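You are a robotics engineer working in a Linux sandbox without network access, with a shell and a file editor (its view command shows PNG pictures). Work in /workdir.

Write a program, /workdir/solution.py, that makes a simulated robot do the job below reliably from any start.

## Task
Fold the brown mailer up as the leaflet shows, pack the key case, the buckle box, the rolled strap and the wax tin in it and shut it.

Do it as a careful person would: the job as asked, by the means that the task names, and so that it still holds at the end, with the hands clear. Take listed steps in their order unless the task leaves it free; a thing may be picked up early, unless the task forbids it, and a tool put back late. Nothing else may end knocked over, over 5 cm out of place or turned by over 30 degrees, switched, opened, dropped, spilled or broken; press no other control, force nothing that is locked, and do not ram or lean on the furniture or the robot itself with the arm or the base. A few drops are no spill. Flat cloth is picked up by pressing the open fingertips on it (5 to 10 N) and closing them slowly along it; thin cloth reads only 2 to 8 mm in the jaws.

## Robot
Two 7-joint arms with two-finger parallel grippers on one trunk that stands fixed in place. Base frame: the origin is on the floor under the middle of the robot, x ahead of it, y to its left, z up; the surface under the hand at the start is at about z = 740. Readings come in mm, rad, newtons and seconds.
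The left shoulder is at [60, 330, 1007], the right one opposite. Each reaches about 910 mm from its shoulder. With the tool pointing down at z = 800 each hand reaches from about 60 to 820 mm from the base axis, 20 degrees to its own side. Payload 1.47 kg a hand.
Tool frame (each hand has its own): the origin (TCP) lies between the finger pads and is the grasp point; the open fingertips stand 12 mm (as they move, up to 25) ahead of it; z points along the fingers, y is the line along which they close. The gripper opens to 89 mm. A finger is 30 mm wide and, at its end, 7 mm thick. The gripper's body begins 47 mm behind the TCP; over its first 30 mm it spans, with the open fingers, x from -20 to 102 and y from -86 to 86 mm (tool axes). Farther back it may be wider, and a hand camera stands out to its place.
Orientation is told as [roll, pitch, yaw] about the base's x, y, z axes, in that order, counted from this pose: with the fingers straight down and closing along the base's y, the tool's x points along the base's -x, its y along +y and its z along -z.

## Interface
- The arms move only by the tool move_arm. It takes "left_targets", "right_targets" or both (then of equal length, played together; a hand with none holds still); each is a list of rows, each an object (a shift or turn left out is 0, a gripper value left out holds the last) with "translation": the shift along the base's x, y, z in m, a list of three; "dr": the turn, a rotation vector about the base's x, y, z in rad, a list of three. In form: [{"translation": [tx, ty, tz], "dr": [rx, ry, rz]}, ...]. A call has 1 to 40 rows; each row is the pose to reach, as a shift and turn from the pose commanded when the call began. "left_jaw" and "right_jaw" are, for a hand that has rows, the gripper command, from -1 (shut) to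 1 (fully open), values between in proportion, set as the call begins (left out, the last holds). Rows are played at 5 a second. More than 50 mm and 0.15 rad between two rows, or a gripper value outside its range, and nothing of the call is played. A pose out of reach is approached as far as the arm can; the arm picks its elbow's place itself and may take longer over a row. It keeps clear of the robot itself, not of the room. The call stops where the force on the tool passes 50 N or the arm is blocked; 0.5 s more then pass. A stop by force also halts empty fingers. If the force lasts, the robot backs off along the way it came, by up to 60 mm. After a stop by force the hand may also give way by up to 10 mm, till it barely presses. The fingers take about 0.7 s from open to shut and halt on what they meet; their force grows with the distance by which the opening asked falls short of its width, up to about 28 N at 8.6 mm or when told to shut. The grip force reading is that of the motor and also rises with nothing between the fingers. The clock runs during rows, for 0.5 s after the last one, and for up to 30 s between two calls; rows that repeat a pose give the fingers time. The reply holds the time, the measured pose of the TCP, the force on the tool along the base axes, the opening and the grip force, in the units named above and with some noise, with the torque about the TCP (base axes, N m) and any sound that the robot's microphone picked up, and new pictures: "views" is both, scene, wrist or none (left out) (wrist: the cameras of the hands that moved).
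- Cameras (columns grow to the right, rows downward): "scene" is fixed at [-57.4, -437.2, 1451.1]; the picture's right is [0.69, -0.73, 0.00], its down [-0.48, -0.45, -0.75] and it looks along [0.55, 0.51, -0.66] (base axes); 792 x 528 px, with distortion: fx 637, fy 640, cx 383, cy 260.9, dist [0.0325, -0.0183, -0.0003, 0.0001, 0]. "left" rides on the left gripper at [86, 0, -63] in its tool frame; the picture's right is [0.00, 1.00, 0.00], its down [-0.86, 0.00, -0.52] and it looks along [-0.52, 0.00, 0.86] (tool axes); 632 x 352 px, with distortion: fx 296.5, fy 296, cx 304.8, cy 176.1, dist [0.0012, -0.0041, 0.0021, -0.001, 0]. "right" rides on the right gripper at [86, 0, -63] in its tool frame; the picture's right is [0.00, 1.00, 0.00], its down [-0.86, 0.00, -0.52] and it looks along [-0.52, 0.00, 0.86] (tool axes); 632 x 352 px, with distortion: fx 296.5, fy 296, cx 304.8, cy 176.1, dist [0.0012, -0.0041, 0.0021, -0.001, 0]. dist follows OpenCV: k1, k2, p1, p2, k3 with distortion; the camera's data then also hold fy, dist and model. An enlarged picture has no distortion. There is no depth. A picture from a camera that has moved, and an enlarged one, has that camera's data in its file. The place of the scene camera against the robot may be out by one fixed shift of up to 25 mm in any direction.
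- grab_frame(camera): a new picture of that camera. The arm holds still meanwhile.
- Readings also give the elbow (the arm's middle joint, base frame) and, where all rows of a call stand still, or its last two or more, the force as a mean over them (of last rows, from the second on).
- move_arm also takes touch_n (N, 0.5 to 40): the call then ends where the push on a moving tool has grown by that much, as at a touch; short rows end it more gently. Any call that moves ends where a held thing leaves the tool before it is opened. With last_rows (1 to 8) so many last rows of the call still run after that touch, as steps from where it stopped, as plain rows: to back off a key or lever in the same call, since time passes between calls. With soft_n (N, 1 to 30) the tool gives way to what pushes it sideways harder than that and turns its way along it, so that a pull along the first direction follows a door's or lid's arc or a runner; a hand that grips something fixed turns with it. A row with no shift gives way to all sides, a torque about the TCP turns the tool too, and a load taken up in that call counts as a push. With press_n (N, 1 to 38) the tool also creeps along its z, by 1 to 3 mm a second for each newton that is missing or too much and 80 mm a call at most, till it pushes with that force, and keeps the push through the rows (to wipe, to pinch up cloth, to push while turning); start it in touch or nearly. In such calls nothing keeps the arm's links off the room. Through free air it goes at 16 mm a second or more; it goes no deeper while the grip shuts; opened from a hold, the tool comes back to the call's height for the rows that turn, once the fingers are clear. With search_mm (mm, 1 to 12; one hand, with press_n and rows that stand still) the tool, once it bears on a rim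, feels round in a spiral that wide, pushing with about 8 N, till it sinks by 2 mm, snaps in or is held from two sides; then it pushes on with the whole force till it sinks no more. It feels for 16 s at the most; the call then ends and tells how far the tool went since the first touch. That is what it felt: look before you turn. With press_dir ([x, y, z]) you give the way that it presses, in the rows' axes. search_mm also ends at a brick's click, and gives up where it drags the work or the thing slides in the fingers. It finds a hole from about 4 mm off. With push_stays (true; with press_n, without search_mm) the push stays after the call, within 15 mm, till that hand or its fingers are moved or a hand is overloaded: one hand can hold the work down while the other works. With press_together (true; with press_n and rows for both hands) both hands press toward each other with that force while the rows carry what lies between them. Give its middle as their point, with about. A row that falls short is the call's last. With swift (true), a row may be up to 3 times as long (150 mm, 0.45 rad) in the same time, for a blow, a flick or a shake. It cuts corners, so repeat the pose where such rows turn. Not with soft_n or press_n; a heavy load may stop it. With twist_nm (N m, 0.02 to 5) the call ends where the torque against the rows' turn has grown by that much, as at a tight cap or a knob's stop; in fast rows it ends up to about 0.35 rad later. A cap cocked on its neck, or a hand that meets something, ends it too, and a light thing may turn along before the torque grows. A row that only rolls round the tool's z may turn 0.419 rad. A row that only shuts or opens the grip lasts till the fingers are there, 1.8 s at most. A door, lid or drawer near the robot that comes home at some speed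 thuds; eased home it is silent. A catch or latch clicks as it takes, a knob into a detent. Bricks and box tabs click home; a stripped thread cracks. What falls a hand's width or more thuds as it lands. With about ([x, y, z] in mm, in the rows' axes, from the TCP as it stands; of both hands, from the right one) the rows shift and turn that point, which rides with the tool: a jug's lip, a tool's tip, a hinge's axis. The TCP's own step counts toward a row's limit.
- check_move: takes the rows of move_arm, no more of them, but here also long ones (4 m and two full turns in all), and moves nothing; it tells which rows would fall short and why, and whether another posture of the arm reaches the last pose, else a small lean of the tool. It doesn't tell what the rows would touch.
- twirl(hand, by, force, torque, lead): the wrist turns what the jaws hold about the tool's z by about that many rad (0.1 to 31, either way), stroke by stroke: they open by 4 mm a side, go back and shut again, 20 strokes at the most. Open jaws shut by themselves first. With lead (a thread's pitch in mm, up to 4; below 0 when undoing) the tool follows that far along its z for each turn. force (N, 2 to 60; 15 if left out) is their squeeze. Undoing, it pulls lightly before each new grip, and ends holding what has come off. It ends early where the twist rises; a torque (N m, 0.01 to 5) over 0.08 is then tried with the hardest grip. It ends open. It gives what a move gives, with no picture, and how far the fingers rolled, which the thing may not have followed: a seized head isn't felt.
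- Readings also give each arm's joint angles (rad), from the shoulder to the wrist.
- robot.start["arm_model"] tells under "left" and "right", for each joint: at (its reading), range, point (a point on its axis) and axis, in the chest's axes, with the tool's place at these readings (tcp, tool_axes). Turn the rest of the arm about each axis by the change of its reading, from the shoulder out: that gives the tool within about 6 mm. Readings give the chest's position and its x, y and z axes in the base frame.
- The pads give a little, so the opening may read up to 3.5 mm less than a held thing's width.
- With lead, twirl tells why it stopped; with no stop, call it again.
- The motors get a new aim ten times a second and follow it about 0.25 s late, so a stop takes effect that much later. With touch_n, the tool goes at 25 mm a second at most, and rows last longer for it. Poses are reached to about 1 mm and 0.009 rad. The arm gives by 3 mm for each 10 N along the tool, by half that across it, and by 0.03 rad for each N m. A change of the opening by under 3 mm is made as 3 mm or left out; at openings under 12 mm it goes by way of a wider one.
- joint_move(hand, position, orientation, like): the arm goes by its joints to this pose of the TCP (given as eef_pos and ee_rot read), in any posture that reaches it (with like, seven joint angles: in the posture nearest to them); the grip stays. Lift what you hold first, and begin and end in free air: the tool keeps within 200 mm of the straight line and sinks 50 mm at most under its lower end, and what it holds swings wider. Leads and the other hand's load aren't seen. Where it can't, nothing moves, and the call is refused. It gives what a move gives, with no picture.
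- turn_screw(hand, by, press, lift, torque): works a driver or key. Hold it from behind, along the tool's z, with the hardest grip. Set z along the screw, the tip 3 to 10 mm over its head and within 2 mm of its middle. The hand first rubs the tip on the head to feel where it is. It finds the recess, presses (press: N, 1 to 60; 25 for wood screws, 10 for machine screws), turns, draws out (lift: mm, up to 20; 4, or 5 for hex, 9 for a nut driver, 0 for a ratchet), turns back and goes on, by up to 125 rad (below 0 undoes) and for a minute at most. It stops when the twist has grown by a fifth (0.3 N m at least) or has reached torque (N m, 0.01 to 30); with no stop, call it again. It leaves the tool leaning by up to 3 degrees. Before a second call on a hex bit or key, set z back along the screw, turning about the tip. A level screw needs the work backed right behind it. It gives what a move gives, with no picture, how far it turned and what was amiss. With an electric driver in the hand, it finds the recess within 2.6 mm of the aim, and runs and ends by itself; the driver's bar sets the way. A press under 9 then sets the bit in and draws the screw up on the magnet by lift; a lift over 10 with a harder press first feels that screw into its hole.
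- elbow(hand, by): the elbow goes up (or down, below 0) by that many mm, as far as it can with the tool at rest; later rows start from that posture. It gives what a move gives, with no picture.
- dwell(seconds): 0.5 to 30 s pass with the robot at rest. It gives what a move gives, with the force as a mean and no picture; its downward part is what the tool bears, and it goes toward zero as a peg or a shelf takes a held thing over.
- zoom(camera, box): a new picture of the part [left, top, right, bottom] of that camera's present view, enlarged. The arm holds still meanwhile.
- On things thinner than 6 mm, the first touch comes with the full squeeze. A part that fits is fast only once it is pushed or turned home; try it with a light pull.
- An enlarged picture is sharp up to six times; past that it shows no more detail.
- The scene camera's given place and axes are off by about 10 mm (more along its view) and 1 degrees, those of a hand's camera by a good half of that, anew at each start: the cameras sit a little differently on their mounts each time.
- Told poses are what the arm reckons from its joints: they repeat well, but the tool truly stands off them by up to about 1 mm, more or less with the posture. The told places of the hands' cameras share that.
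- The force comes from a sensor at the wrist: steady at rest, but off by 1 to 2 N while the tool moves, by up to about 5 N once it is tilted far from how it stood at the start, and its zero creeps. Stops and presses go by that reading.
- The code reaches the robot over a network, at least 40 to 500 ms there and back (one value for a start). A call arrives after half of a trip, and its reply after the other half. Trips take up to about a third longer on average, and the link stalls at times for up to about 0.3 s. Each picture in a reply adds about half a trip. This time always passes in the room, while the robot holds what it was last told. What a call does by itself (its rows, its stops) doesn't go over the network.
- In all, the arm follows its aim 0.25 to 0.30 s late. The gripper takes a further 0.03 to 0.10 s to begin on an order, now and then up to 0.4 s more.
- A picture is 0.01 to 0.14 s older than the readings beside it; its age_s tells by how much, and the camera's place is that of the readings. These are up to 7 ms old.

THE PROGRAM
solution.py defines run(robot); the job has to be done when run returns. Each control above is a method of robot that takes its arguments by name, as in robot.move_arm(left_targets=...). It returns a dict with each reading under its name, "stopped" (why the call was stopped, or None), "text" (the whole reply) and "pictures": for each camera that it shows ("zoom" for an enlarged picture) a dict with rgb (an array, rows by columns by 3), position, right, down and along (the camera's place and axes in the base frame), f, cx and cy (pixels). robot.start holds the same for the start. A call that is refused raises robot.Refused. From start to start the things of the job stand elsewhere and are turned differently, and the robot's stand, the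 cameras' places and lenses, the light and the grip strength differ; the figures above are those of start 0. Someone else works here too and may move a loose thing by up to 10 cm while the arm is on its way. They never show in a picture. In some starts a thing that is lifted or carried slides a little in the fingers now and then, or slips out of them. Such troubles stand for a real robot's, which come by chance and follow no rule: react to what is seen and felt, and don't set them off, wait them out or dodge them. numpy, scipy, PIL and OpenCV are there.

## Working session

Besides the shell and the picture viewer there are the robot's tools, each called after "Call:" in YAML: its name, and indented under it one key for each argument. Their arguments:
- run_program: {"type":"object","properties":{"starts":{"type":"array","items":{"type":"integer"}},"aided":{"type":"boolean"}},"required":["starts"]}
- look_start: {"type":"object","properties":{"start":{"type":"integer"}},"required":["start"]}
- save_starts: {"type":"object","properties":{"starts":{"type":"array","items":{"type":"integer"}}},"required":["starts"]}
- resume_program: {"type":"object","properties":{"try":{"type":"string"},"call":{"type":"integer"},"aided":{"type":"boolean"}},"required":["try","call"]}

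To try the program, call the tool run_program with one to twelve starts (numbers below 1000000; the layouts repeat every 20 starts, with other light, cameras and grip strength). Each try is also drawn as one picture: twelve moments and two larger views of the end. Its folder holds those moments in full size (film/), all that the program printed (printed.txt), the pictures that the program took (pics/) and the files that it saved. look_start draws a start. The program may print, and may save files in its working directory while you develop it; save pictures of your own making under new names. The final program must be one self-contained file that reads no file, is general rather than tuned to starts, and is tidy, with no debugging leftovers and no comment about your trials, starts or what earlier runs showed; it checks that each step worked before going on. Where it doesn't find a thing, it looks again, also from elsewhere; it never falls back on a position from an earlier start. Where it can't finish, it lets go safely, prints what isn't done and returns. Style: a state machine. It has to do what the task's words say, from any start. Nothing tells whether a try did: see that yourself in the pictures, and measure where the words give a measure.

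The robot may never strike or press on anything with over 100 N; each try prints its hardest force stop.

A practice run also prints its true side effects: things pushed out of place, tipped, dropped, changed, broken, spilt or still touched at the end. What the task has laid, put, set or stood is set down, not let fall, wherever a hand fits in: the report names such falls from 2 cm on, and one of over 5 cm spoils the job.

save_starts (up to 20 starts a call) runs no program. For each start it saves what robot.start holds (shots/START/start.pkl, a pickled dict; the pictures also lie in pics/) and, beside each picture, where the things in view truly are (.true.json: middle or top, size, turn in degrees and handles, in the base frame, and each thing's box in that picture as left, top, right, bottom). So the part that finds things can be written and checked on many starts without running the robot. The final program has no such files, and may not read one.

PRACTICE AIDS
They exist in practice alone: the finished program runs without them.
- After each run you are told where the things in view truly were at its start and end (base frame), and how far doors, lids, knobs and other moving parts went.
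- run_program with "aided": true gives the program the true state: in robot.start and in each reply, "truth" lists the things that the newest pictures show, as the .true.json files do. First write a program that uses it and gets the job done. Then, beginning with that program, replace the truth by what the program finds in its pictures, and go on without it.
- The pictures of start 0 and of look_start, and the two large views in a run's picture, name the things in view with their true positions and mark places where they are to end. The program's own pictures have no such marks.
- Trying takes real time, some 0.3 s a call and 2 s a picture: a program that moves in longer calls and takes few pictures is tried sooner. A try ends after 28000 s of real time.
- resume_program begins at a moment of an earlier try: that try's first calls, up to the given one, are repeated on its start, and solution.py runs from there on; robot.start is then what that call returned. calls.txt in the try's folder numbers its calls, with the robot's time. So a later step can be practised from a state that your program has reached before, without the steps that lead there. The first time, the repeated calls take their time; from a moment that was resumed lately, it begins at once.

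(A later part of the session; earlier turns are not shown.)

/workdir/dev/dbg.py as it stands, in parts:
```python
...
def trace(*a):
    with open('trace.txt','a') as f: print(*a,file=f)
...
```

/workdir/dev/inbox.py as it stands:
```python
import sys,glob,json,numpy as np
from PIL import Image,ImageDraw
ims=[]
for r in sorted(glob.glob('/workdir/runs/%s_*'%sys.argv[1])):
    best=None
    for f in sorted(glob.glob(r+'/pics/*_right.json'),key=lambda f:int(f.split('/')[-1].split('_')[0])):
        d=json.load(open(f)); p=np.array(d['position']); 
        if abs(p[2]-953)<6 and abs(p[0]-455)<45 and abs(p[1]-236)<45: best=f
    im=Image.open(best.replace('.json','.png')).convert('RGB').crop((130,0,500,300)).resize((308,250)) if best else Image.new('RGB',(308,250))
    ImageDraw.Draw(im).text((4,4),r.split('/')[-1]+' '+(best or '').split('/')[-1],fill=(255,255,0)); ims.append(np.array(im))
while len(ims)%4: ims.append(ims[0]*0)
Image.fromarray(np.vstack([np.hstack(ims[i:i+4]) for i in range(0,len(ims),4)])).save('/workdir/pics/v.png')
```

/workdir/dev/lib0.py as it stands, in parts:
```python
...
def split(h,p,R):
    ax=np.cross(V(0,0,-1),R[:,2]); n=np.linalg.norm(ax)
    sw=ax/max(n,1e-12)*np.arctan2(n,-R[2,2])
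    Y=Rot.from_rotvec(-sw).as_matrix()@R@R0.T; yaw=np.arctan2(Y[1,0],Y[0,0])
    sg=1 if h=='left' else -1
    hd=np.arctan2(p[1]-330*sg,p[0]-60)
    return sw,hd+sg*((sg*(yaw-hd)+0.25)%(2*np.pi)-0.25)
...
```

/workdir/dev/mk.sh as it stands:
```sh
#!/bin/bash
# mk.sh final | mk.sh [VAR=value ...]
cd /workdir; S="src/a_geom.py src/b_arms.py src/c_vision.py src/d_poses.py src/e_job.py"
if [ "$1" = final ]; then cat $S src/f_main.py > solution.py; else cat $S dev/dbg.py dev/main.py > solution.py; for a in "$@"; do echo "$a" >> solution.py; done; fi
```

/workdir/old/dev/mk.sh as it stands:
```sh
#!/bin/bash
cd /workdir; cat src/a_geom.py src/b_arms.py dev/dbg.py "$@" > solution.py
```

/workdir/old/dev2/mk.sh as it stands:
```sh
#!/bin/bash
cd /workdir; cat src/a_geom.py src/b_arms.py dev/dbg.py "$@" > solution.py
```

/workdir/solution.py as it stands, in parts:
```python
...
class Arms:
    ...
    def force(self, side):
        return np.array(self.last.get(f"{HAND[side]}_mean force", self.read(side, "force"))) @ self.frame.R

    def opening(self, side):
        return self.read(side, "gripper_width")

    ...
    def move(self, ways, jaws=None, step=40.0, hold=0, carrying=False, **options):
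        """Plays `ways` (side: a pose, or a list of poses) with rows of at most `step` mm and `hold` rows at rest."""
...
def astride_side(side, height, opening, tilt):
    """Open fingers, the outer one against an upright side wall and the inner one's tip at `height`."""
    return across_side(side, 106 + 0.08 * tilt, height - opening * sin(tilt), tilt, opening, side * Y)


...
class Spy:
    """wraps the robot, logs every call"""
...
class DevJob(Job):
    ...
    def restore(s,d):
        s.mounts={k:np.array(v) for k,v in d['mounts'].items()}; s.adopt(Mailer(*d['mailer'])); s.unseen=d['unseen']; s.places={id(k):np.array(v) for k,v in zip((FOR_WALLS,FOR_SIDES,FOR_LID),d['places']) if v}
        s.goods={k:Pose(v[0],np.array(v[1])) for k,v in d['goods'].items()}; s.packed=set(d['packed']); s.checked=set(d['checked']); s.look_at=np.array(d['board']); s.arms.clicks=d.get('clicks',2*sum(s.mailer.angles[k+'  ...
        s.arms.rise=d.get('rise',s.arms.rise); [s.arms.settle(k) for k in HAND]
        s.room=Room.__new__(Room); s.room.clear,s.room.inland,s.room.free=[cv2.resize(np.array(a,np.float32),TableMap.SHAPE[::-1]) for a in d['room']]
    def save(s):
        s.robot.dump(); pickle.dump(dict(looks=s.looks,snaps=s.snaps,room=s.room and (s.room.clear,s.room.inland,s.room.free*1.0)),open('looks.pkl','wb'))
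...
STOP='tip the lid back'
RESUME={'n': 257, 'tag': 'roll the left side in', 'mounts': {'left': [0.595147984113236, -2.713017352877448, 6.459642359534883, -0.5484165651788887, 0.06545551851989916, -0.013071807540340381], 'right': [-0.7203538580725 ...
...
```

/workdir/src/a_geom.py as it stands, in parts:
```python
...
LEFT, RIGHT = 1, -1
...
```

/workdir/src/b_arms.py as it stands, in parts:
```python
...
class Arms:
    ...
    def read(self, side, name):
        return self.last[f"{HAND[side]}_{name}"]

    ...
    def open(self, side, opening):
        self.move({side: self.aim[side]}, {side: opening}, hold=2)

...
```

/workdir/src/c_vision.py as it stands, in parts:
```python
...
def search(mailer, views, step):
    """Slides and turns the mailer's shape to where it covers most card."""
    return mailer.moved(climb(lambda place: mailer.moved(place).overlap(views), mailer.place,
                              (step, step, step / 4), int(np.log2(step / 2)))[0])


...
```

```bash
cd /workdir && cat dev/dbg.py | head -80; grep -n "def fingers" -A16 src/a_geom.py; grep -n "def tip_reach" -A6 src/a_geom.py; grep -n "def finger_corners" -A14 src/a_geom.py; grep -n "PANELS = " -A32 src/a_geom.py
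```

```text
# ---- development aids
import pickle, time, traceback
np.set_printoptions(precision=1, suppress=True, linewidth=200)
def trace(*a):
    with open('trace.txt','a') as f: print(*a,file=f)
def tname(n):
    n=n.replace('brown mailer ','')
    if n in('front wall','back wall'): return n.split()[0]
    if 'tuck' in n: return 'tuck'
    return n.replace(' lid wing',' wing').replace(' outer wall',' outer').replace(' wall top',' top').replace(' inner wall',' inner')
def abbr(k): return ''.join(w[0] for w in k.split()).upper() if ' ' in k else k
class Spy:
    """wraps the robot, logs every call"""
    def __init__(s,robot,n=0):
        s.r=robot; s.start=robot.start; s.Refused=robot.Refused; s.log=[]; s.ang={}; s.box=None; s.things={}; s.n=n; s.tag=''; s.line=(0,); s.job=None; s.t=0; s.shorts=[]
        s.note(robot.start,'start')
    def dump(s): pickle.dump(s.log,open('log.pkl','wb'))
    def note(s,r,what):
        old=dict(s.things)
        for t in r.get('truth',[]):
            if t['name']=='brown mailer': s.box=t
            elif 'now' in t: s.ang[tname(t['name'])]=t['now']
            else: s.things[t['name']]=t
        for k,t in s.things.items():
            if k in old and 'centre' in t and np.abs(np.subtract(t['centre'],old[k]['centre'])).max()>3 and not(s.job and s.job.held==k): trace('   MOVED',k,old[k]['centre'],'->',t['centre'],t.get('yaw'),t.get('tilt'))
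        if 'left_eef_pos' not in r: return
        s.t=r['t']; j=s.job
        e={k:v for k,v in r.items() if k not in('pictures','truth','arm_model')}; e.update(ang=dict(s.ang),box=s.box,things=dict(s.things),n=s.n,tag=s.tag,what=what,belief=(j.mailer.place,j.mailer.angles) if j and j.mailer else None)
        s.log.append(e)
        if s.n%25==0: s.dump()
        M=j.arms.frame.R if j else np.eye(3)
        f=lambda h:' '.join('%.0f'%v for v in np.array(r.get(h+'_mean force',r[h+'_force']))@M)
        prev=s.log[-2]['ang'] if len(s.log)>1 else {}
        ch=' '.join(f"{abbr(k)}={v:.0f}" for k,v in s.ang.items() if abs(v-prev.get(k,0))>1.5)
        bx=f"({s.box['centre'][0]:.0f},{s.box['centre'][1]:.0f},{s.box['centre'][2]-741.5:.0f}) {s.box['yaw']+90:.0f}/{s.box['tilt']}" if s.box else ''
        ex=[l for l in r['text'].split('\n') if any(k in l for k in('out of reach','sound','heard','click','thud'))]
        if any('out of reach' in e for e in ex): s.shorts.append((s.n,s.tag))
        line=(ch,bx,[np.round(np.array(r[h+'_force'])/3).tolist()+[round(r[h+'_gripper_width']/2)] for h in('left','right')]); same=line[1:]==s.line[1:] and not ch; s.line=line
        if not same or ex or r.get('stopped'):
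            trace(f"{s.n} t{r['t']:.0f} L[{f('left')}]w{r['left_gripper_width']:.0f} R[{f('right')}]w{r['right_gripper_width']:.0f} {bx} {ch}",*(['STOP',r['stopped'][:90]] if r.get('stopped') else []),*[e.replace('out of reach, approached as far as the arm can','SHORT')[:170] for e in ex])
    def place(s): return vec(s.box['centre'][0],s.box['centre'][1],(s.box['yaw']+270)%360-180)
    def __getattr__(s,name):
        f=getattr(s.r,name)
        def g(**k):
            s.n+=1
            r=f(**k)
            if name!='check_move': s.note(r,name)
            return r
        return g
100:def fingers(point, back, camera, opening=0, finger=None):
101-    """The tool pose with the fingertips at `point`, the wrist towards `back` and the camera towards `camera`.
102-
103-    `point` is midway between the tips or, where `finger` gives a direction, the inner edge of the tip on that side.
104-    """
105-    z = -unit(back)
106-    x = unit(camera - (camera @ z) * z)
107-    y = np.cross(z, x)
108-    across = 0 if finger is None else np.sign(finger @ y) * opening / 2
109-    return Pose(point - y * across - z * tip_reach(opening), np.column_stack([x, y, z]))
110-
111-
112-def viewing(target, back, camera, distance):
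113-    """The tool pose whose camera looks at `target` from `distance` towards `back`, on the hand's side `camera`."""
114-    eye = fingers(target, back, camera).R
115-    R = eye @ turn(Y, 31.2)
116-    return Pose(target - eye[:, 2] * distance - R @ vec(86, 0, -63), R)
89:def tip_reach(opening):
90-    """How far the fingertips stand ahead of the TCP."""
91-    return np.interp(opening, [0, 20, 30, 45, 60, 70, 80, 89], [24.6, 25.4, 25.1, 23.7, 21.2, 18.9, 15.8, 12.2])
92-
93-
94-def finger_corners(opening):
95-    """The corners of either finger, in the tool's frame."""
94:def finger_corners(opening):
95-    """The corners of either finger, in the tool's frame."""
96-    return [[(x, way * (opening / 2 + y), z) for x in (-17, 17) for y in (-1, 14) for z in (tip_reach(opening), -30)]
97-            for way in (1, -1)]
98-
99-
100-def fingers(point, back, camera, opening=0, finger=None):
101-    """The tool pose with the fingertips at `point`, the wrist towards `back` and the camera towards `camera`.
102-
103-    `point` is midway between the tips or, where `finger` gives a direction, the inner edge of the tip on that side.
104-    """
105-    z = -unit(back)
106-    x = unit(camera - (camera @ z) * z)
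107-    y = np.cross(z, x)
108-    across = 0 if finger is None else np.sign(finger @ y) * opening / 2
155:PANELS = blank_panels()
156-
157-
158-def folded(name, angles):
159-    """Where a panel's points go, from their place in the flat blank, with the creases at these angles."""
160-    parent, outward, crease, _ = PANELS[name]
161-    if parent is None:
162-        return Pose()
163-    R = turn(vec(outward[1], -outward[0], 0), angles.get(name, 0.0))
164-    pivot = outward * crease + Z * CARD / 2
165-    return folded(parent, angles) @ Pose(pivot - R @ pivot, R)
166-
167-
168-# ---------------------------------------------------------------- the goods
169-# radius: of the corners; rims: (height, inset) of the rims of the coloured part; spot: where it is lowered into the box
170-# (x, y, yaw); end: where it is then slid to, clear of the tuck and where the open hand would not fit (x, y);
171-# grip: the fingertips' height.
172-
173-BOARD = TABLE + 9
174-Good = namedtuple("Good", "length width radius rims spot end grip colour")
175-GOODS = {
176-    "key case": Good(75, 50, 8, ((3, 1.5), (12, 0), (19, 4)), (15, -26, 0), (15, -58), 4,
177-                     lambda v: ((v.red > 16) | (v.warmth > 60)) & (v.red < 34) & (v.yellow > 3) & (v.yellow < 20)),
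178-    "buckle box": Good(60, 40, 2, ((4, 0), (20, 0)), (-15, 30, 0), (-15, 63), 4,
179-                       lambda v: (abs(v.red) < 3) & (abs(v.yellow - 1.5) < 4) & (v.light > 0.8)),
180-    "rolled strap": Good(52, 52, 26, ((1, 0), (20, 0)), (28, 14, -20), (28, 14), 4,
181-                         lambda v: (v.red > 25) & (v.yellow < 2)),
182-    "wax tin": Good(44, 44, 22, ((11, 1), (18, 1)), (-24, 5, 0), (-15, 5), 8,
183-                    lambda v: (v.yellow > 2) & ((v.yellow - v.red > 23) & (v.red < -12) | (v.red * v.light < -16)
184-                                                | (v.red < -4) & (v.light > 1.65))),
185-}
186-
187-
```

```bash
cd /workdir && sed -n 128,155p src/a_geom.py; cat > /tmp/exp1.py <<'E'
RESUME['n']=333; RESUME['mailer']=([474.1,210.9,17.9],RESUME['mailer'][1])
def run(robot):
    global SPY
    robot=SPY=Spy(robot,RESUME['n']); job=DevJob(robot); job.restore(RESUME); arms=job.arms; side=LEFT
    def show(t):
        a=robot.ang; print(t,'F',np.round(arms.force(side),0),'w %.1f'%arms.opening(side),'T%.0f I%.0f O%.0f'%(a.get('left top',0),a.get('left inner',0),a.get('left outer',0)),arms.last['stopped'] or '')
    arms.move({side: astride_side(side, 75, 20, 35)}, {side: 20}, 3, hold=3); show(75)
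    for h in (70,66,63,60,57,54):
        arms.move({side: astride_side(side, h, 20, 35)}, step=2, hold=2); show(h)
        if arms.force(side)[2]>30: break
    arms.move({side: astride_side(side, 75, 20, 35)}, step=3, hold=3); show('up')
    job.save()
E
dev/mk.sh; cat /tmp/res257.txt /tmp/exp1.py >> solution.py
```

```text
def blank_panels():
    """name: (parent, outward direction, distance of the crease from the middle, outline in the flat blank)"""
    panels = {
        "floor": (None, None, 0, both_sides([(-64, 103), (64, 103)])),
        "front": ("floor", -X, 64, both_sides([(-64, 99.7), (-126.3, 99.7), (-126.3, 11), (-119, 7.8), (-115.5, 1)])),
        "back": ("floor", X, 64, both_sides([(64, 99.7), (127, 99.7)])),
        "lid": ("back", X, 127, both_sides([(127, 92), (252, 92)])),
        "tuck": ("lid", X, 252, both_sides([(252, 87), (286, 87), (294.5, 85.3), (301.5, 80.5), (306.3, 73.5),
                                            (308, 65)])),
    }
    ear = [(66.5, 100), (66.5, 156), (70, 159.5), (108.7, 159.4), (122.4, 134.2), (124.5, 100)]
    wing = [(128.5, 92), (131, 100), (135.3, 109.2), (142.6, 118.4), (152.7, 127.4), (165.6, 136.2), (182, 145.5),
            (225.4, 145.5), (244.5, 92)]
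    inner = [(61, 173), (58, 233.5), (46, 233.5), (44.5, 236), (22.5, 236), (21, 233.5)]
    for side, name in HAND.items():
        def flap(parent, crease, outline, way=1):
            return parent, side * Y, crease, [(x * way, y * side) for x, y in outline]
        panels[name + " front ear"] = flap("front", 100, ear, -1)
        panels[name + " back ear"] = flap("back", 100, ear)
        panels[name + " wing"] = flap("lid", 92, wing)
        panels[name + " outer"] = flap("floor", 103, [(-65, 103), (-65, 166), (65, 166), (65, 103)])
        panels[name + " top"] = flap(name + " outer", 166, [(-61, 166), (-61, 173), (61, 173), (61, 166)])
        panels[name + " inner"] = flap(name + " top", 173, inner + [(-x, y) for x, y in reversed(inner)])
    return panels


PANELS = blank_panels()
```

Call:
resume_program:
  try: "098_start152"
  call: 333
  aided: true

```text
start 152: the program ran to its end; ended at 733 s after 9 calls; force stops 0; side effects: mailer is still touched; mailer left side is still touched; picture: runs/099_start152/film.png
truly, at the start (base frame, mm): brown mailer middle [392.0, 213.0, 741.0], turned -108.0 degrees; key case middle [374.0, -121.0, 758.0], turned -13.0 degrees; brown mailer inside top [395.0, 212.0, 743.0], turned -108.0 degrees; buckle box middle [351.0, -210.0, 759.0], turned -13.0 degrees; rolled strap middle [446.0, -231.0, 759.0], turned -13.0 degrees; wax tin middle [472.0, -143.0, 758.0], turned -13.0 degrees; brown mailer back wall middle [483.0, 184.0, 741.0], turned to -0.0 degrees (shut 90.0, open 0.0); brown mailer right back ear middle [442.0, 62.0, 741.0], turned to 0.0 degrees (shut 90.0, open 0.0); spares board middle [404.0, -181.0, 744.0], turned -13.0 degrees; brown mailer right outer wall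 middle [351.0, 85.0, 741.0], turned to 0.0 degrees (shut 90.0, open 0.0); brown mailer right lid wing middle [538.0, 45.0, 741.0], turned to 0.0 degrees (shut 90.0, open 0.0); brown mailer lid middle [572.0, 156.0, 741.0], turned to 0.0 degrees (shut 90.0, open 0.0); brown mailer right wall top middle [340.0, 51.0, 741.0], turned to 0.0 degrees (shut 90.0, open 0.0); brown mailer right inner wall middle [330.0, 19.0, 741.0], turned to 0.0 degrees (shut 90.0, open 0.0); brown mailer right front ear middle [263.0, 119.0, 741.0], turned to -0.0 degrees (shut 90.0, open 0.0); brown mailer front wall middle [301.0, 242.0, 741.0], turned to 0.0 degrees (shut 90.0, open 0.0)
truly, at the end (base frame, mm): brown mailer middle [476.0, 209.0, 741.0], turned -72.0 degrees; key case middle [374.0, -121.0, 758.0], turned -13.0 degrees; brown mailer inside top [480.0, 211.0, 743.0], turned -72.0 degrees; buckle box middle [351.0, -210.0, 759.0], turned -13.0 degrees; rolled strap middle [446.0, -231.0, 759.0], turned -13.0 degrees; wax tin middle [472.0, -143.0, 758.0], turned -13.0 degrees; brown mailer left wall top middle [443.0, 310.0, 807.0], turned to 43.7 degrees (shut 90.0, open 0.0); brown mailer right front ear middle [473.0, 98.0, 774.0], turned to 79.8 degrees (shut 90.0, open 0.0); brown mailer left inner wall middle [453.0, 279.0, 802.0], turned to 64.5 degrees (shut 90.0, open 0.0); brown mailer left outer wall middle [443.0, 310.0, 773.0], turned to 85.4 degrees (shut 90.0, open 0.0); brown mailer right back ear middle [551.0, 123.0, 778.0], turned to 78.0 degrees (shut 90.0, open 0.0); brown mailer right outer wall middle [519.0, 83.0, 751.0], turned to 16.7 degrees (shut 90.0, open 0.0); brown mailer front wall middle [413.0, 188.0, 773.0], turned to 84.9 degrees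 (shut 90.0, open 0.0); brown mailer back wall middle [544.0, 232.0, 772.0], turned to 76.3 degrees (shut 90.0, open 0.0); brown mailer left back ear middle [485.0, 319.0, 778.0], turned to 88.2 degrees (shut 90.0, open 0.0); brown mailer right wall top middle [529.0, 51.0, 761.0], turned to 0.6 degrees (shut 90.0, open 0.0)
truly, parts that move: brown mailer back wall turns from 90 (shut) to 0 (open) degrees: -0 at the start, -0 to 76.3 on the way, 76.3 at the end; brown mailer right back ear turns from 90 (shut) to 0 (open) degrees: 0 at the start, 0 to 78.1 on the way, 78 at the end; brown mailer right outer wall turns from 90 (shut) to 0 (open) degrees: 0 at the start, 0 to 16.7 on the way, 16.7 at the end; brown mailer right lid wing turns from 90 (shut) to 0 (open) degrees: 0 at the start, 0 to 0 on the way, 0 at the end; brown mailer lid turns from 90 (shut) to 0 (open) degrees: 0 at the start, 0 to 10.4 on the way, 10.4 at the end; brown mailer right wall top turns from 90 (shut) to 0 (open) degrees: 0 at the start, 0 to 0.7 on the way, 0.6 at the end; brown mailer right inner wall turns from 90 (shut) to 0 (open) degrees: 0 at the start, 0 to 0.8 on the way, 0.8 at the end; brown mailer right front ear turns from 90 (shut) to 0 (open) degrees: -0 at the start, -0 to 79.8 on the way, 79.8 at the end
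75 F [-1.  0. -1.] w 20.0 T37 I64 O83 
70 F [-3.  0.  6.] w 20.4 T38 I64 O84 
66 F [-5. -0. 12.] w 21.6 T38 I66 O85 
63 F [-7. -1. 17.] w 22.4 T34 I73 O86 
60 F [-8. -1. 21.] w 23.2 T30 I83 O87 
57 F [-6. -3. 20.] w 23.2 T30 I99 O89 
54 F [-6. -5. 22.] w 24.0 T35 I96 O89 
up F [-0.  1. -1.] w 20.4 T44 I64 O85
```

```bash
cd /workdir && for s in 149 156 151; do echo == $s; ls runs/091_start$s; cat runs/091_start$s/printed.txt; grep -v -E "s (move_arm|dwell|grab_frame|joint_move)$" runs/091_start$s/calls.txt | head; done; python3 dev/inbox.py 091; dev/mk.sh GIVEUP=4
```

```text
== 149
calls.txt
film
film.png
pics
printed.txt
solution.py
== 156
calls.txt
film
film.png
pics
printed.txt
solution.py
pack the key case: the key case slipped out
== 151
calls.txt
film
film.png
pics
printed.txt
solution.py
lift the right side: the finger slipped off the edge
```

View /workdir/pics/v.png

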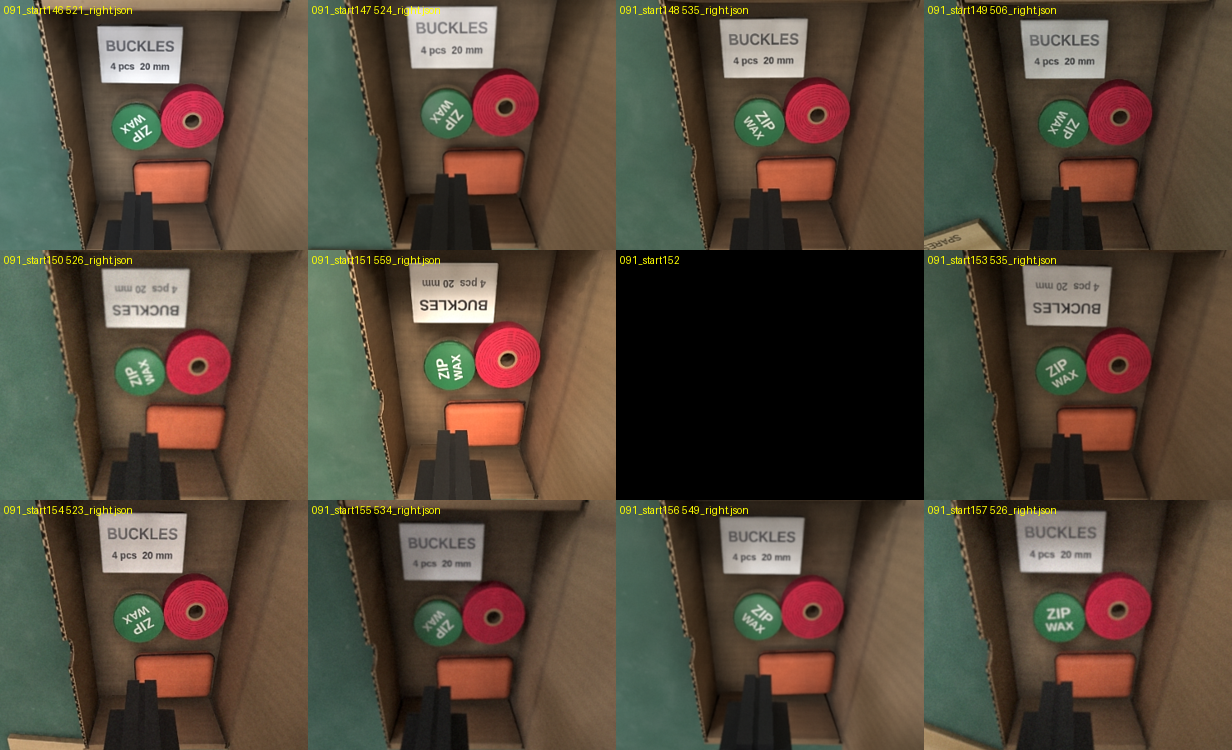

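Call:
run_program:
  starts: [135,149,156,152]
  aided: true

```text
start 135: the program ran to its end; ended at 1075 s after 550 calls; force stops 0; side effects: none; picture: runs/100_start135/film.png
truly, at the start (base frame, mm): brown mailer middle [317.0, 176.0, 741.0], turned -93.0 degrees; key case middle [453.0, -264.0, 758.0], turned -162.0 degrees; brown mailer inside top [321.0, 176.0, 743.0], turned -93.0 degrees; buckle box middle [427.0, -176.0, 759.0], turned -162.0 degrees; rolled strap middle [335.0, -205.0, 759.0], turned -162.0 degrees; wax tin middle [357.0, -294.0, 758.0], turned -162.0 degrees; brown mailer right lid wing middle [501.0, 50.0, 741.0], turned to 0.0 degrees (shut 90.0, open 0.0); brown mailer right back ear middle [403.0, 42.0, 741.0], turned to 0.0 degrees (shut 90.0, open 0.0); brown mailer lid middle [506.0, 165.0, 741.0], turned to -0.0 degrees (shut 90.0, open 0.0); brown mailer back wall middle [413.0, 171.0, 741.0], turned to -0.0 degrees (shut 90.0, open 0.0); brown mailer right outer wall middle [309.0, 41.0, 741.0], turned to 0.0 degrees (shut 90.0, open 0.0); brown mailer tuck flap middle [596.0, 160.0, 741.0], turned to -0.0 degrees (shut 90.0, open 0.0); brown mailer right wall top middle [307.0, 7.0, 741.0], turned to 0.0 degrees (shut 90.0, open 0.0); brown mailer right inner wall middle [305.0, -28.0, 741.0], turned to 0.0 degrees (shut 90.0, open 0.0); brown mailer left lid wing middle [514.0, 280.0, 741.0], turned to 0.0 degrees (shut 90.0, open 0.0); brown mailer left back ear middle [419.0, 299.0, 741.0], turned to 0.0 degrees (shut 90.0, open 0.0)
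truly, at the end (base frame, mm): brown mailer left wall top middle [453.0, 239.0, 804.0], turned to 92.5 degrees (shut 90.0, open 0.0); brown mailer right wall top middle [530.0, 54.0, 805.0], turned to 89.3 degrees (shut 90.0, open 0.0); brown mailer left lid wing middle [456.0, 232.0, 779.0], turned to 89.0 degrees (shut 90.0, open 0.0); brown mailer left outer wall middle [452.0, 242.0, 773.0], turned to 89.6 degrees (shut 90.0, open 0.0); brown mailer right lid wing middle [527.0, 61.0, 779.0], turned to 89.0 degrees (shut 90.0, open 0.0); brown mailer right outer wall middle [532.0, 51.0, 773.0], turned to 89.6 degrees (shut 90.0, open 0.0); brown mailer left inner wall middle [454.0, 235.0, 773.0], turned to 86.8 degrees (shut 90.0, open 0.0); brown mailer right inner wall middle [529.0, 57.0, 774.0], turned to 90.1 degrees (shut 90.0, open 0.0); brown mailer lid middle [492.0, 146.0, 802.0], turned to 90.9 degrees (shut 90.0, open 0.0); brown mailer front wall middle [432.0, 121.0, 773.0], turned to 89.1 degrees (shut 90.0, open 0.0); brown mailer tuck flap middle [435.0, 123.0, 772.0], turned to 88.7 degrees (shut 90.0, open 0.0); brown mailer back wall middle [550.0, 171.0, 773.0], turned to 91.2 degrees (shut 90.0, open 0.0); spares board middle [396.0, -227.0, 744.0], turned -162.0 degrees; mailer leaflet middle [866.0, 198.0, 873.0], turned -78.0 degrees
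truly, parts that move: brown mailer right lid wing turns from 90 (shut) to 0 (open) degrees: 0 at the start, 0 to 100.9 on the way, 89 at the end; brown mailer right back ear turns from 90 (shut) to 0 (open) degrees: 0 at the start, -0.7 to 137.5 on the way, 89.6 at the end; brown mailer lid turns from 90 (shut) to 0 (open) degrees: -0 at the start, -17.5 to 90.9 on the way, 90.9 at the end; brown mailer back wall turns from 90 (shut) to 0 (open) degrees: -0 at the start, -0 to 100.2 on the way, 91.2 at the end; brown mailer right outer wall turns from 90 (shut) to 0 (open) degrees: 0 at the start, 0 to 90.4 on the way, 89.6 at the end; brown mailer tuck flap turns from 90 (shut) to 0 (open) degrees: -0 at the start, -1.5 to 112.1 on the way, 88.7 at the end; brown mailer right wall top turns from 90 (shut) to 0 (open) degrees: 0 at the start, -0.7 to 99.1 on the way, 89.3 at the end; brown mailer right inner wall turns from 90 (shut) to 0 (open) degrees: 0 at the start, -0.2 to 109.6 on the way, 90.1 at the end
end check the box call 550 t 1075 shorts [] rise {1: 0.2, -1: 2.0}

start 149: the program ran to its end; ended at 1165 s after 591 calls; force stops 0; side effects: none; picture: runs/100_start149/film.png
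truly, at the start (base frame, mm): brown mailer middle [350.0, 283.0, 741.0], turned -58.0 degrees; key case middle [510.0, -146.0, 758.0], turned -135.0 degrees; brown mailer inside top [353.0, 285.0, 743.0], turned -58.0 degrees; buckle box middle [447.0, -79.0, 759.0], turned -135.0 degrees; rolled strap middle [378.0, -147.0, 759.0], turned -135.0 degrees; wax tin middle [439.0, -217.0, 758.0], turned -135.0 degrees; brown mailer right outer wall middle [422.0, 169.0, 741.0], turned to 0.0 degrees (shut 90.0, open 0.0); spares board middle [443.0, -139.0, 744.0], turned -135.0 degrees; brown mailer back wall middle [431.0, 334.0, 741.0], turned to -0.0 degrees (shut 90.0, open 0.0); brown mailer right back ear middle [498.0, 225.0, 741.0], turned to 0.0 degrees (shut 90.0, open 0.0); brown mailer right wall top middle [441.0, 140.0, 741.0], turned to 0.0 degrees (shut 90.0, open 0.0); brown mailer front wall middle [269.0, 232.0, 741.0], turned to 0.0 degrees (shut 90.0, open 0.0); brown mailer right front ear middle [339.0, 124.0, 741.0], turned to -0.0 degrees (shut 90.0, open 0.0); brown mailer right inner wall middle [459.0, 111.0, 741.0], turned to 0.0 degrees (shut 90.0, open 0.0); brown mailer lid middle [510.0, 385.0, 741.0], turned to -0.0 degrees (shut 90.0, open 0.0); brown mailer right lid wing middle [573.0, 288.0, 741.0], turned to 0.0 degrees (shut 90.0, open 0.0)
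truly, at the end (base frame, mm): brown mailer right wall top middle [531.0, 53.0, 805.0], turned to 90.1 degrees (shut 90.0, open 0.0); brown mailer left wall top middle [452.0, 238.0, 805.0], turned to 89.5 degrees (shut 90.0, open 0.0); brown mailer right lid wing middle [528.0, 61.0, 779.0], turned to 89.0 degrees (shut 90.0, open 0.0); brown mailer left lid wing middle [455.0, 230.0, 779.0], turned to 89.0 degrees (shut 90.0, open 0.0); brown mailer right outer wall middle [532.0, 50.0, 773.0], turned to 89.6 degrees (shut 90.0, open 0.0); brown mailer left outer wall middle [451.0, 241.0, 773.0], turned to 89.6 degrees (shut 90.0, open 0.0); brown mailer right inner wall middle [529.0, 57.0, 773.0], turned to 89.2 degrees (shut 90.0, open 0.0); brown mailer left inner wall middle [454.0, 234.0, 774.0], turned to 89.8 degrees (shut 90.0, open 0.0); brown mailer lid middle [492.0, 146.0, 802.0], turned to 90.9 degrees (shut 90.0, open 0.0); brown mailer front wall middle [432.0, 120.0, 773.0], turned to 89.1 degrees (shut 90.0, open 0.0); brown mailer tuck flap middle [435.0, 121.0, 772.0], turned to 88.7 degrees (shut 90.0, open 0.0); brown mailer back wall middle [550.0, 170.0, 773.0], turned to 91.2 degrees (shut 90.0, open 0.0); spares board middle [443.0, -139.0, 744.0], turned -135.0 degrees
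truly, parts that move: brown mailer right outer wall turns from 90 (shut) to 0 (open) degrees: 0 at the start, 0 to 90.4 on the way, 89.6 at the end; brown mailer back wall turns from 90 (shut) to 0 (open) degrees: -0 at the start, -0 to 99.6 on the way, 91.2 at the end; brown mailer right back ear turns from 90 (shut) to 0 (open) degrees: 0 at the start, -0.6 to 138.3 on the way, 89.6 at the end; brown mailer right wall top turns from 90 (shut) to 0 (open) degrees: 0 at the start, -0.7 to 98.2 on the way, 90.1 at the end; brown mailer front wall turns from 90 (shut) to 0 (open) degrees: 0 at the start, 0 to 149.2 on the way, 89.1 at the end; brown mailer right front ear turns from 90 (shut) to 0 (open) degrees: -0 at the start, -31.2 to 139.4 on the way, 89.6 at the end; brown mailer right inner wall turns from 90 (shut) to 0 (open) degrees: 0 at the start, -0.8 to 109.7 on the way, 89.2 at the end; brown mailer lid turns from 90 (shut) to 0 (open) degrees: -0 at the start, -18 to 90.9 on the way, 90.9 at the end
[251] lift the right side: the finger slipped off the edge
end check the box call 591 t 1165 shorts [] rise {1: 0.2, -1: 1.0}

start 156: the program ran to its end; ended at 1086 s after 554 calls; force stops 0; side effects: none; picture: runs/100_start156/film.png
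truly, at the start (base frame, mm): brown mailer middle [445.0, 118.0, 741.0], turned -111.0 degrees; key case middle [446.0, -235.0, 758.0], turned -84.0 degrees; brown mailer inside top [449.0, 117.0, 743.0], turned -111.0 degrees; buckle box middle [354.0, -242.0, 759.0], turned -84.0 degrees; rolled strap middle [364.0, -339.0, 759.0], turned -84.0 degrees; wax tin middle [456.0, -336.0, 758.0], turned -84.0 degrees; brown mailer back wall middle [534.0, 84.0, 741.0], turned to -0.0 degrees (shut 90.0, open 0.0); brown mailer right outer wall middle [397.0, -8.0, 741.0], turned to 0.0 degrees (shut 90.0, open 0.0); brown mailer front wall middle [356.0, 151.0, 741.0], turned to 0.0 degrees (shut 90.0, open 0.0); brown mailer right back ear middle [488.0, -36.0, 741.0], turned to 0.0 degrees (shut 90.0, open 0.0); spares board middle [398.0, -283.0, 744.0], turned -84.0 degrees; brown mailer right wall top middle [385.0, -41.0, 741.0], turned to 0.0 degrees (shut 90.0, open 0.0); brown mailer right front ear middle [311.0, 31.0, 741.0], turned to -0.0 degrees (shut 90.0, open 0.0); brown mailer left outer wall middle [492.0, 244.0, 741.0], turned to 0.0 degrees (shut 90.0, open 0.0); brown mailer lid middle [622.0, 51.0, 741.0], turned to 0.0 degrees (shut 90.0, open 0.0); brown mailer left back ear middle [578.0, 205.0, 741.0], turned to 0.0 degrees (shut 90.0, open 0.0)
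truly, at the end (base frame, mm): brown mailer right wall top middle [531.0, 53.0, 805.0], turned to 90.2 degrees (shut 90.0, open 0.0); brown mailer left wall top middle [455.0, 238.0, 805.0], turned to 89.1 degrees (shut 90.0, open 0.0); brown mailer right lid wing middle [528.0, 60.0, 779.0], turned to 89.0 degrees (shut 90.0, open 0.0); brown mailer left lid wing middle [458.0, 231.0, 779.0], turned to 89.0 degrees (shut 90.0, open 0.0); brown mailer right outer wall middle [533.0, 50.0, 773.0], turned to 89.6 degrees (shut 90.0, open 0.0); brown mailer left outer wall middle [454.0, 241.0, 773.0], turned to 89.6 degrees (shut 90.0, open 0.0); brown mailer right inner wall middle [530.0, 57.0, 773.0], turned to 89.2 degrees (shut 90.0, open 0.0); brown mailer left inner wall middle [457.0, 235.0, 774.0], turned to 90.2 degrees (shut 90.0, open 0.0); brown mailer lid middle [494.0, 146.0, 802.0], turned to 90.8 degrees (shut 90.0, open 0.0); brown mailer front wall middle [434.0, 121.0, 773.0], turned to 89.1 degrees (shut 90.0, open 0.0); brown mailer tuck flap middle [437.0, 122.0, 772.0], turned to 88.8 degrees (shut 90.0, open 0.0); brown mailer back wall middle [552.0, 170.0, 773.0], turned to 91.2 degrees (shut 90.0, open 0.0); spares board middle [398.0, -283.0, 744.0], turned -84.0 degrees
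truly, parts that move: brown mailer back wall turns from 90 (shut) to 0 (open) degrees: -0 at the start, -0 to 100.5 on the way, 91.2 at the end; brown mailer right outer wall turns from 90 (shut) to 0 (open) degrees: 0 at the start, 0 to 90.4 on the way, 89.6 at the end; brown mailer front wall turns from 90 (shut) to 0 (open) degrees: 0 at the start, 0 to 149.7 on the way, 89.1 at the end; brown mailer right back ear turns from 90 (shut) to 0 (open) degrees: 0 at the start, -0.9 to 137 on the way, 89.6 at the end; brown mailer right wall top turns from 90 (shut) to 0 (open) degrees: 0 at the start, -0.7 to 98.4 on the way, 90.2 at the end; brown mailer right front ear turns from 90 (shut) to 0 (open) degrees: -0 at the start, -33.4 to 137.1 on the way, 89.6 at the end; brown mailer left outer wall turns from 90 (shut) to 0 (open) degrees: 0 at the start, -0.2 to 91.3 on the way, 89.6 at the end; brown mailer lid turns from 90 (shut) to 0 (open) degrees: 0 at the start, -17.4 to 90.8 on the way, 90.8 at the end
end check the box call 554 t 1086 shorts [] rise {1: -0.1, -1: 1.0}

start 152: the program ran to its end; ended at 1274 s after 591 calls; force stops 0; side effects: none; picture: runs/100_start152/film.png
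truly, at the start (base frame, mm): brown mailer middle [392.0, 213.0, 741.0], turned -108.0 degrees; key case middle [374.0, -121.0, 758.0], turned -13.0 degrees; brown mailer inside top [395.0, 212.0, 743.0], turned -108.0 degrees; buckle box middle [351.0, -210.0, 759.0], turned -13.0 degrees; rolled strap middle [446.0, -231.0, 759.0], turned -13.0 degrees; wax tin middle [472.0, -143.0, 758.0], turned -13.0 degrees; brown mailer back wall middle [483.0, 184.0, 741.0], turned to -0.0 degrees (shut 90.0, open 0.0); brown mailer right back ear middle [442.0, 62.0, 741.0], turned to 0.0 degrees (shut 90.0, open 0.0); spares board middle [404.0, -181.0, 744.0], turned -13.0 degrees; brown mailer right outer wall middle [351.0, 85.0, 741.0], turned to 0.0 degrees (shut 90.0, open 0.0); brown mailer right lid wing middle [538.0, 45.0, 741.0], turned to 0.0 degrees (shut 90.0, open 0.0); brown mailer lid middle [572.0, 156.0, 741.0], turned to 0.0 degrees (shut 90.0, open 0.0); brown mailer right wall top middle [340.0, 51.0, 741.0], turned to 0.0 degrees (shut 90.0, open 0.0); brown mailer right inner wall middle [330.0, 19.0, 741.0], turned to 0.0 degrees (shut 90.0, open 0.0); brown mailer right front ear middle [263.0, 119.0, 741.0], turned to -0.0 degrees (shut 90.0, open 0.0); brown mailer front wall middle [301.0, 242.0, 741.0], turned to 0.0 degrees (shut 90.0, open 0.0)
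truly, at the end (base frame, mm): brown mailer left wall top middle [454.0, 238.0, 805.0], turned to 90.0 degrees (shut 90.0, open 0.0); brown mailer right wall top middle [529.0, 52.0, 804.0], turned to 93.4 degrees (shut 90.0, open 0.0); brown mailer right lid wing middle [526.0, 60.0, 779.0], turned to 89.0 degrees (shut 90.0, open 0.0); brown mailer left lid wing middle [457.0, 231.0, 779.0], turned to 89.0 degrees (shut 90.0, open 0.0); brown mailer left outer wall middle [453.0, 241.0, 773.0], turned to 89.6 degrees (shut 90.0, open 0.0); brown mailer right outer wall middle [530.0, 49.0, 773.0], turned to 89.6 degrees (shut 90.0, open 0.0); brown mailer left inner wall middle [455.0, 235.0, 773.0], turned to 89.3 degrees (shut 90.0, open 0.0); brown mailer right inner wall middle [528.0, 56.0, 773.0], turned to 85.9 degrees (shut 90.0, open 0.0); brown mailer lid middle [492.0, 145.0, 802.0], turned to 90.9 degrees (shut 90.0, open 0.0); brown mailer front wall middle [432.0, 121.0, 773.0], turned to 89.2 degrees (shut 90.0, open 0.0); brown mailer tuck flap middle [435.0, 122.0, 772.0], turned to 88.7 degrees (shut 90.0, open 0.0); brown mailer back wall middle [550.0, 169.0, 773.0], turned to 91.2 degrees (shut 90.0, open 0.0); spares board middle [404.0, -181.0, 744.0], turned -13.0 degrees
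truly, parts that move: brown mailer back wall turns from 90 (shut) to 0 (open) degrees: -0 at the start, -0 to 100 on the way, 91.2 at the end; brown mailer right back ear turns from 90 (shut) to 0 (open) degrees: 0 at the start, -0.9 to 139.6 on the way, 89.6 at the end; brown mailer right outer wall turns from 90 (shut) to 0 (open) degrees: 0 at the start, 0 to 90.4 on the way, 89.6 at the end; brown mailer right lid wing turns from 90 (shut) to 0 (open) degrees: 0 at the start, 0 to 100.5 on the way, 89 at the end; brown mailer lid turns from 90 (shut) to 0 (open) degrees: 0 at the start, -17.9 to 90.9 on the way, 90.9 at the end; brown mailer right wall top turns from 90 (shut) to 0 (open) degrees: 0 at the start, -0.7 to 99.9 on the way, 93.4 at the end; brown mailer right inner wall turns from 90 (shut) to 0 (open) degrees: 0 at the start, -0.2 to 108 on the way, 85.9 at the end; brown mailer right front ear turns from 90 (shut) to 0 (open) degrees: -0 at the start, -37 to 138.3 on the way, 89.6 at the end
[214] lift the left side: the finger slipped off the edge
end check the box call 591 t 1274 shorts [] rise {1: 0.2, -1: 0.5}
```

```bash
cd /workdir && for s in 135 149 156 152; do echo == $s; python3 - <<E
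import re
t=open('runs/100_start$s/trace.txt').read()
for part in re.findall(r'== roll the (?:left|right).*?(?=\n== )',t,re.S):
    L=part.split('\n'); 
    k=[i for i,l in enumerate(L) if ']w60' in l][0]
    out=[]
    for l in L[k:]:
        m=re.findall(r'\b[LR][TI]=\d+|click|STOP',l)
        f=re.search(r'%s\[(.*?)\]w(\d+)'%('L' if 'left' in L[0] else 'R'),l)
        if m: out.append('w%s f%s '%(f.group(2),f.group(1).split()[-1])+' '.join(x.lstrip('LR').replace('=','') for x in m))
    print(L[0][12:17],' | '.join(out))
E
done; for s in 149 152; do grep -n -B22 -A1 'slipped off' runs/100_start$s/trace.txt | cut -c1-170; done
```

```text
== 135
left  w60 f3 T39 I41 | w50 f2 I44 STOP | w50 f3 I46 | w41 f3 I48 | w33 f3 I46 | w25 f3 I41 STOP | w22 f5 T73 I46 | w20 f1 T96 I48 STOP | w20 f5 T98 | w26 f2 I61 | w20 f1 T82 I85 | w10 f-4 T70 I110 | w10 f12 T75 I105 | w30 f-0 T77 I102 | w0 f15 T81 I98 click click | w0 f20 T93 I88
right w60 f2 T65 I12 | w51 f2 T73 I11 | w42 f2 T71 I9 | w33 f2 T68 | w25 f2 T65 | w22 f4 T95 | w21 f10 T99 I31 | w26 f2 I60 | w21 f1 T89 I75 | w10 f-1 T69 I110 | w10 f9 T72 I108 | w30 f1 T78 I102 | w0 f17 T82 I98 click click | w0 f22 T89 I90
== 149
left  w60 f2 T40 I40 | w50 f2 I46 | w43 f1 T39 I44 | w25 f2 T38 I40 | w23 f3 T52 I45 STOP | w22 f4 T76 | w20 f1 T96 STOP | w20 f4 T98 I48 | w26 f1 I61 | w20 f4 T85 I81 | w10 f-3 T70 I110 | w10 f21 T72 I108 | w30 f-0 T75 I104 | w0 f14 T81 I99 click click | w0 f22 T87 I92
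right w60 f2 T65 I13 | w49 f2 T72 I10 | w42 f2 T69 | w26 f3 T62 | w24 f4 T94 | w19 f5 T97 I52 | w26 f2 I60 | w19 f0 T82 I86 | w10 f-2 T70 I110 | w30 f0 T77 I103 | w0 f16 T82 I98 click click | w0 f21 T90 I90
== 156
left  w60 f-0 I5 T6 | w60 f3 I41 T38 | w50 f2 I50 | w42 f2 I48 STOP | w34 f2 T36 | w27 f2 I46 T38 | w23 f4 I49 T57 STOP | w22 f5 T73 | w21 f1 I52 T90 STOP | w20 f3 T97 | w26 f1 I61 | w20 f2 I84 T82 | w10 f-3 I110 T70 | w10 f15 I104 T77 | w30 f-0 I101 | w0 f18 I97 T82 click click | w0 f20 I92 T87
right w60 f0 T5 I4 | w60 f2 T65 I13 | w51 f2 T75 I10 | w40 f2 T72 I8 | w32 f3 T71 | w26 f2 T65 | w23 f4 T96 | w22 f2 T98 I28 STOP | w22 f8 I36 STOP | w21 f7 I39 | w26 f1 I62 | w10 f4 T70 I110 | w30 f0 T77 I102 | w0 f15 T81 I98 click click | w0 f22 T91 I89
== 152
left  w60 f-0 T5 I5 | w60 f3 T38 I41 | w52 f2 I47 | w42 f2 T37 I49 | w35 f3 I46 | w26 f3 I42 | w24 f5 T66 I51 STOP | w24 f6 T68 | w21 f1 T94 I47 STOP | w20 f4 T98 | w26 f0 I62 | w20 f1 T84 I82 | w10 f-4 T71 I109 | w10 f15 T78 I102 | w30 f-0 I100 | w0 f17 T85 I95 click click | w0 f20 T90 I90
right w60 f0 T5 I4 | w60 f2 T65 I12 | w51 f3 T71 I10 | w41 f2 T68 I8 | w35 f3 T65 | w26 f2 T61 | w24 f4 T91 | w22 f3 T99 I16 STOP | w22 f10 I30 STOP | w21 f9 I34 | w26 f3 I59 | w22 f1 T91 I73 | w14 f-1 T72 I101 | w9 f-3 I108 | w30 f1 T78 I101 | w0 f14 T82 I97 click click | w0 f20 T95 I86
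108-216 t447 L[-8 -1 -2]w0 R[4 0 21]w4 (473,237,-0) 15/0 LO=14
109-217 t449 L[-7 -1 -2]w0 R[4 0 21]w4 (473,236,-0) 15/0 LO=23
110-218 t451 L[-9 -1 -3]w0 R[4 0 20]w4 (473,236,-0) 15/0 LO=34
111-219 t454 L[-6 -0 -2]w0 R[4 0 21]w4 (473,236,-0) 15/0 LO=43
112-221 t459 L[0 -0 -0]w0 R[5 0 20]w3 (474,238,0) 16/0 LO=18 LT=1
113-222 t461 L[0 -0 -0]w0 R[0 -0 0]w3 (473,238,0) 17/0 
114-223 t462 L[-0 -0 -0]w0 R[0 -1 -0]w24 (473,238,-0) 17/0 
115-== lift the right side at call 224 t463
116-   look [473.  238.7  17.4] misfit 0.001 0.4s err [0.  0.7 0.4] 
117-234 t482 L[0 0 -0]w34 R[0 -0 0]w0 (473,238,-0) 17/0 
118-   look [472.9 238.4  17.3] misfit 0.001 0.5s err [-0.1  0.4  0.3] {'LFE': (85, 81)}
119-239 t489 L[0 -0 -0]w3 R[-0 -0 0]w0 (473,239,0) 18/0 
120-240 t490 L[1 2 24]w3 R[0 -0 0]w0 (473,238,0) 17/0 
121-242 t494 L[1 2 23]w3 R[-1 -1 2]w0 (473,238,0) 17/0 
122-243 t496 L[1 1 23]w3 R[-6 -1 0]w0 (472,239,0) 18/0 
123-244 t498 L[1 1 22]w3 R[-7 -0 -0]w0 (472,239,0) 19/0 
124-246 t501 L[2 0 22]w4 R[-7 0 -0]w0 (471,240,0) 19/0 
125-247 t502 L[2 -0 21]w4 R[-8 0 0]w0 (471,240,0) 19/0 
126-248 t504 L[3 -0 21]w4 R[-7 1 -0]w0 (471,240,0) 20/0 RO=5
127-249 t506 L[4 -1 20]w4 R[-8 1 -1]w0 (471,240,0) 20/0 RO=9
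128-250 t508 L[4 -1 20]w4 R[-7 1 -2]w0 (472,240,-0) 20/0 RO=14
129-251 t510 L[4 -0 19]w3 R[0 -0 0]w0 (473,240,0) 19/0 RO=1 RT=0 RI=0
130:!!  Trouble('the finger slipped off the edge')
131-== recover at call 251 t510
86-177 t396 L[-0 0 24]w0 R[0 0 -0]w0 (470,209,-0) 18/0 
87-179 t407 L[-0 0 24]w0 R[0 -0 0]w0 (470,209,-0) 18/0 RFE=138
88-181 t415 L[-0 0 24]w0 R[0 1 -0]w0 (470,209,-0) 18/0 RFE=80
89-184 t426 L[-0 0 23]w0 R[-0 0 0]w0 (470,209,-0) 18/0 back=74 RBE=140
90-186 t436 L[-0 0 23]w0 R[0 1 -0]w0 (470,209,-0) 18/0 back=71 RBE=81
91-187 t437 L[-0 -0 -0]w0 R[0 1 -0]w0 (470,209,-0) 18/0 
92-== lift the left side at call 187 t437
93-   look [470.7 209.7  18.3] misfit 0.001 0.5s err [0.7 0.7 0.3] 
94-197 t454 L[-0 -1 -1]w0 R[0 0 0]w34 (470,209,-0) 18/0 
95-   look [470.2 209.8  18.3] misfit 0.001 0.9s err [0.2 0.8 0.3] 
96-202 t462 L[-0 -0 -1]w0 R[-0 1 -0]w3 (471,209,0) 18/0 
97-203 t464 L[-0 -0 -1]w0 R[-0 -2 24]w3 (471,210,0) 18/0 
98-204 t466 L[-0 -0 -1]w0 R[0 -1 24]w3 (471,210,0) 18/0 
99-205 t468 L[-1 -1 3]w0 R[0 -1 24]w3 (471,210,0) 18/0 
100-206 t471 L[-6 -1 -0]w0 R[1 -1 23]w3 (471,210,0) 18/0 
101-207 t472 L[-7 -0 -1]w0 R[2 1 22]w3 (470,209,0) 18/0 
102-208 t474 L[-8 2 -0]w0 R[3 1 22]w3 (470,208,0) 17/0 
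103-209 t476 L[-8 -1 -1]w0 R[3 1 22]w4 (471,208,0) 17/0 
104-211 t479 L[-7 -1 -1]w0 R[3 1 21]w4 (471,208,0) 17/0 LO=5
105-212 t481 L[-7 -1 -2]w0 R[4 1 21]w4 (471,207,0) 16/0 LO=10
106-213 t483 L[-9 -1 -2]w0 R[4 1 21]w4 (471,207,-0) 16/0 LO=15 LT=2
107-214 t486 L[-1 -1 -1]w0 R[4 1 21]w3 (471,209,0) 17/0 LO=3 LT=0
108:!!  Trouble('the finger slipped off the edge')
109-== recover at call 214 t486
```

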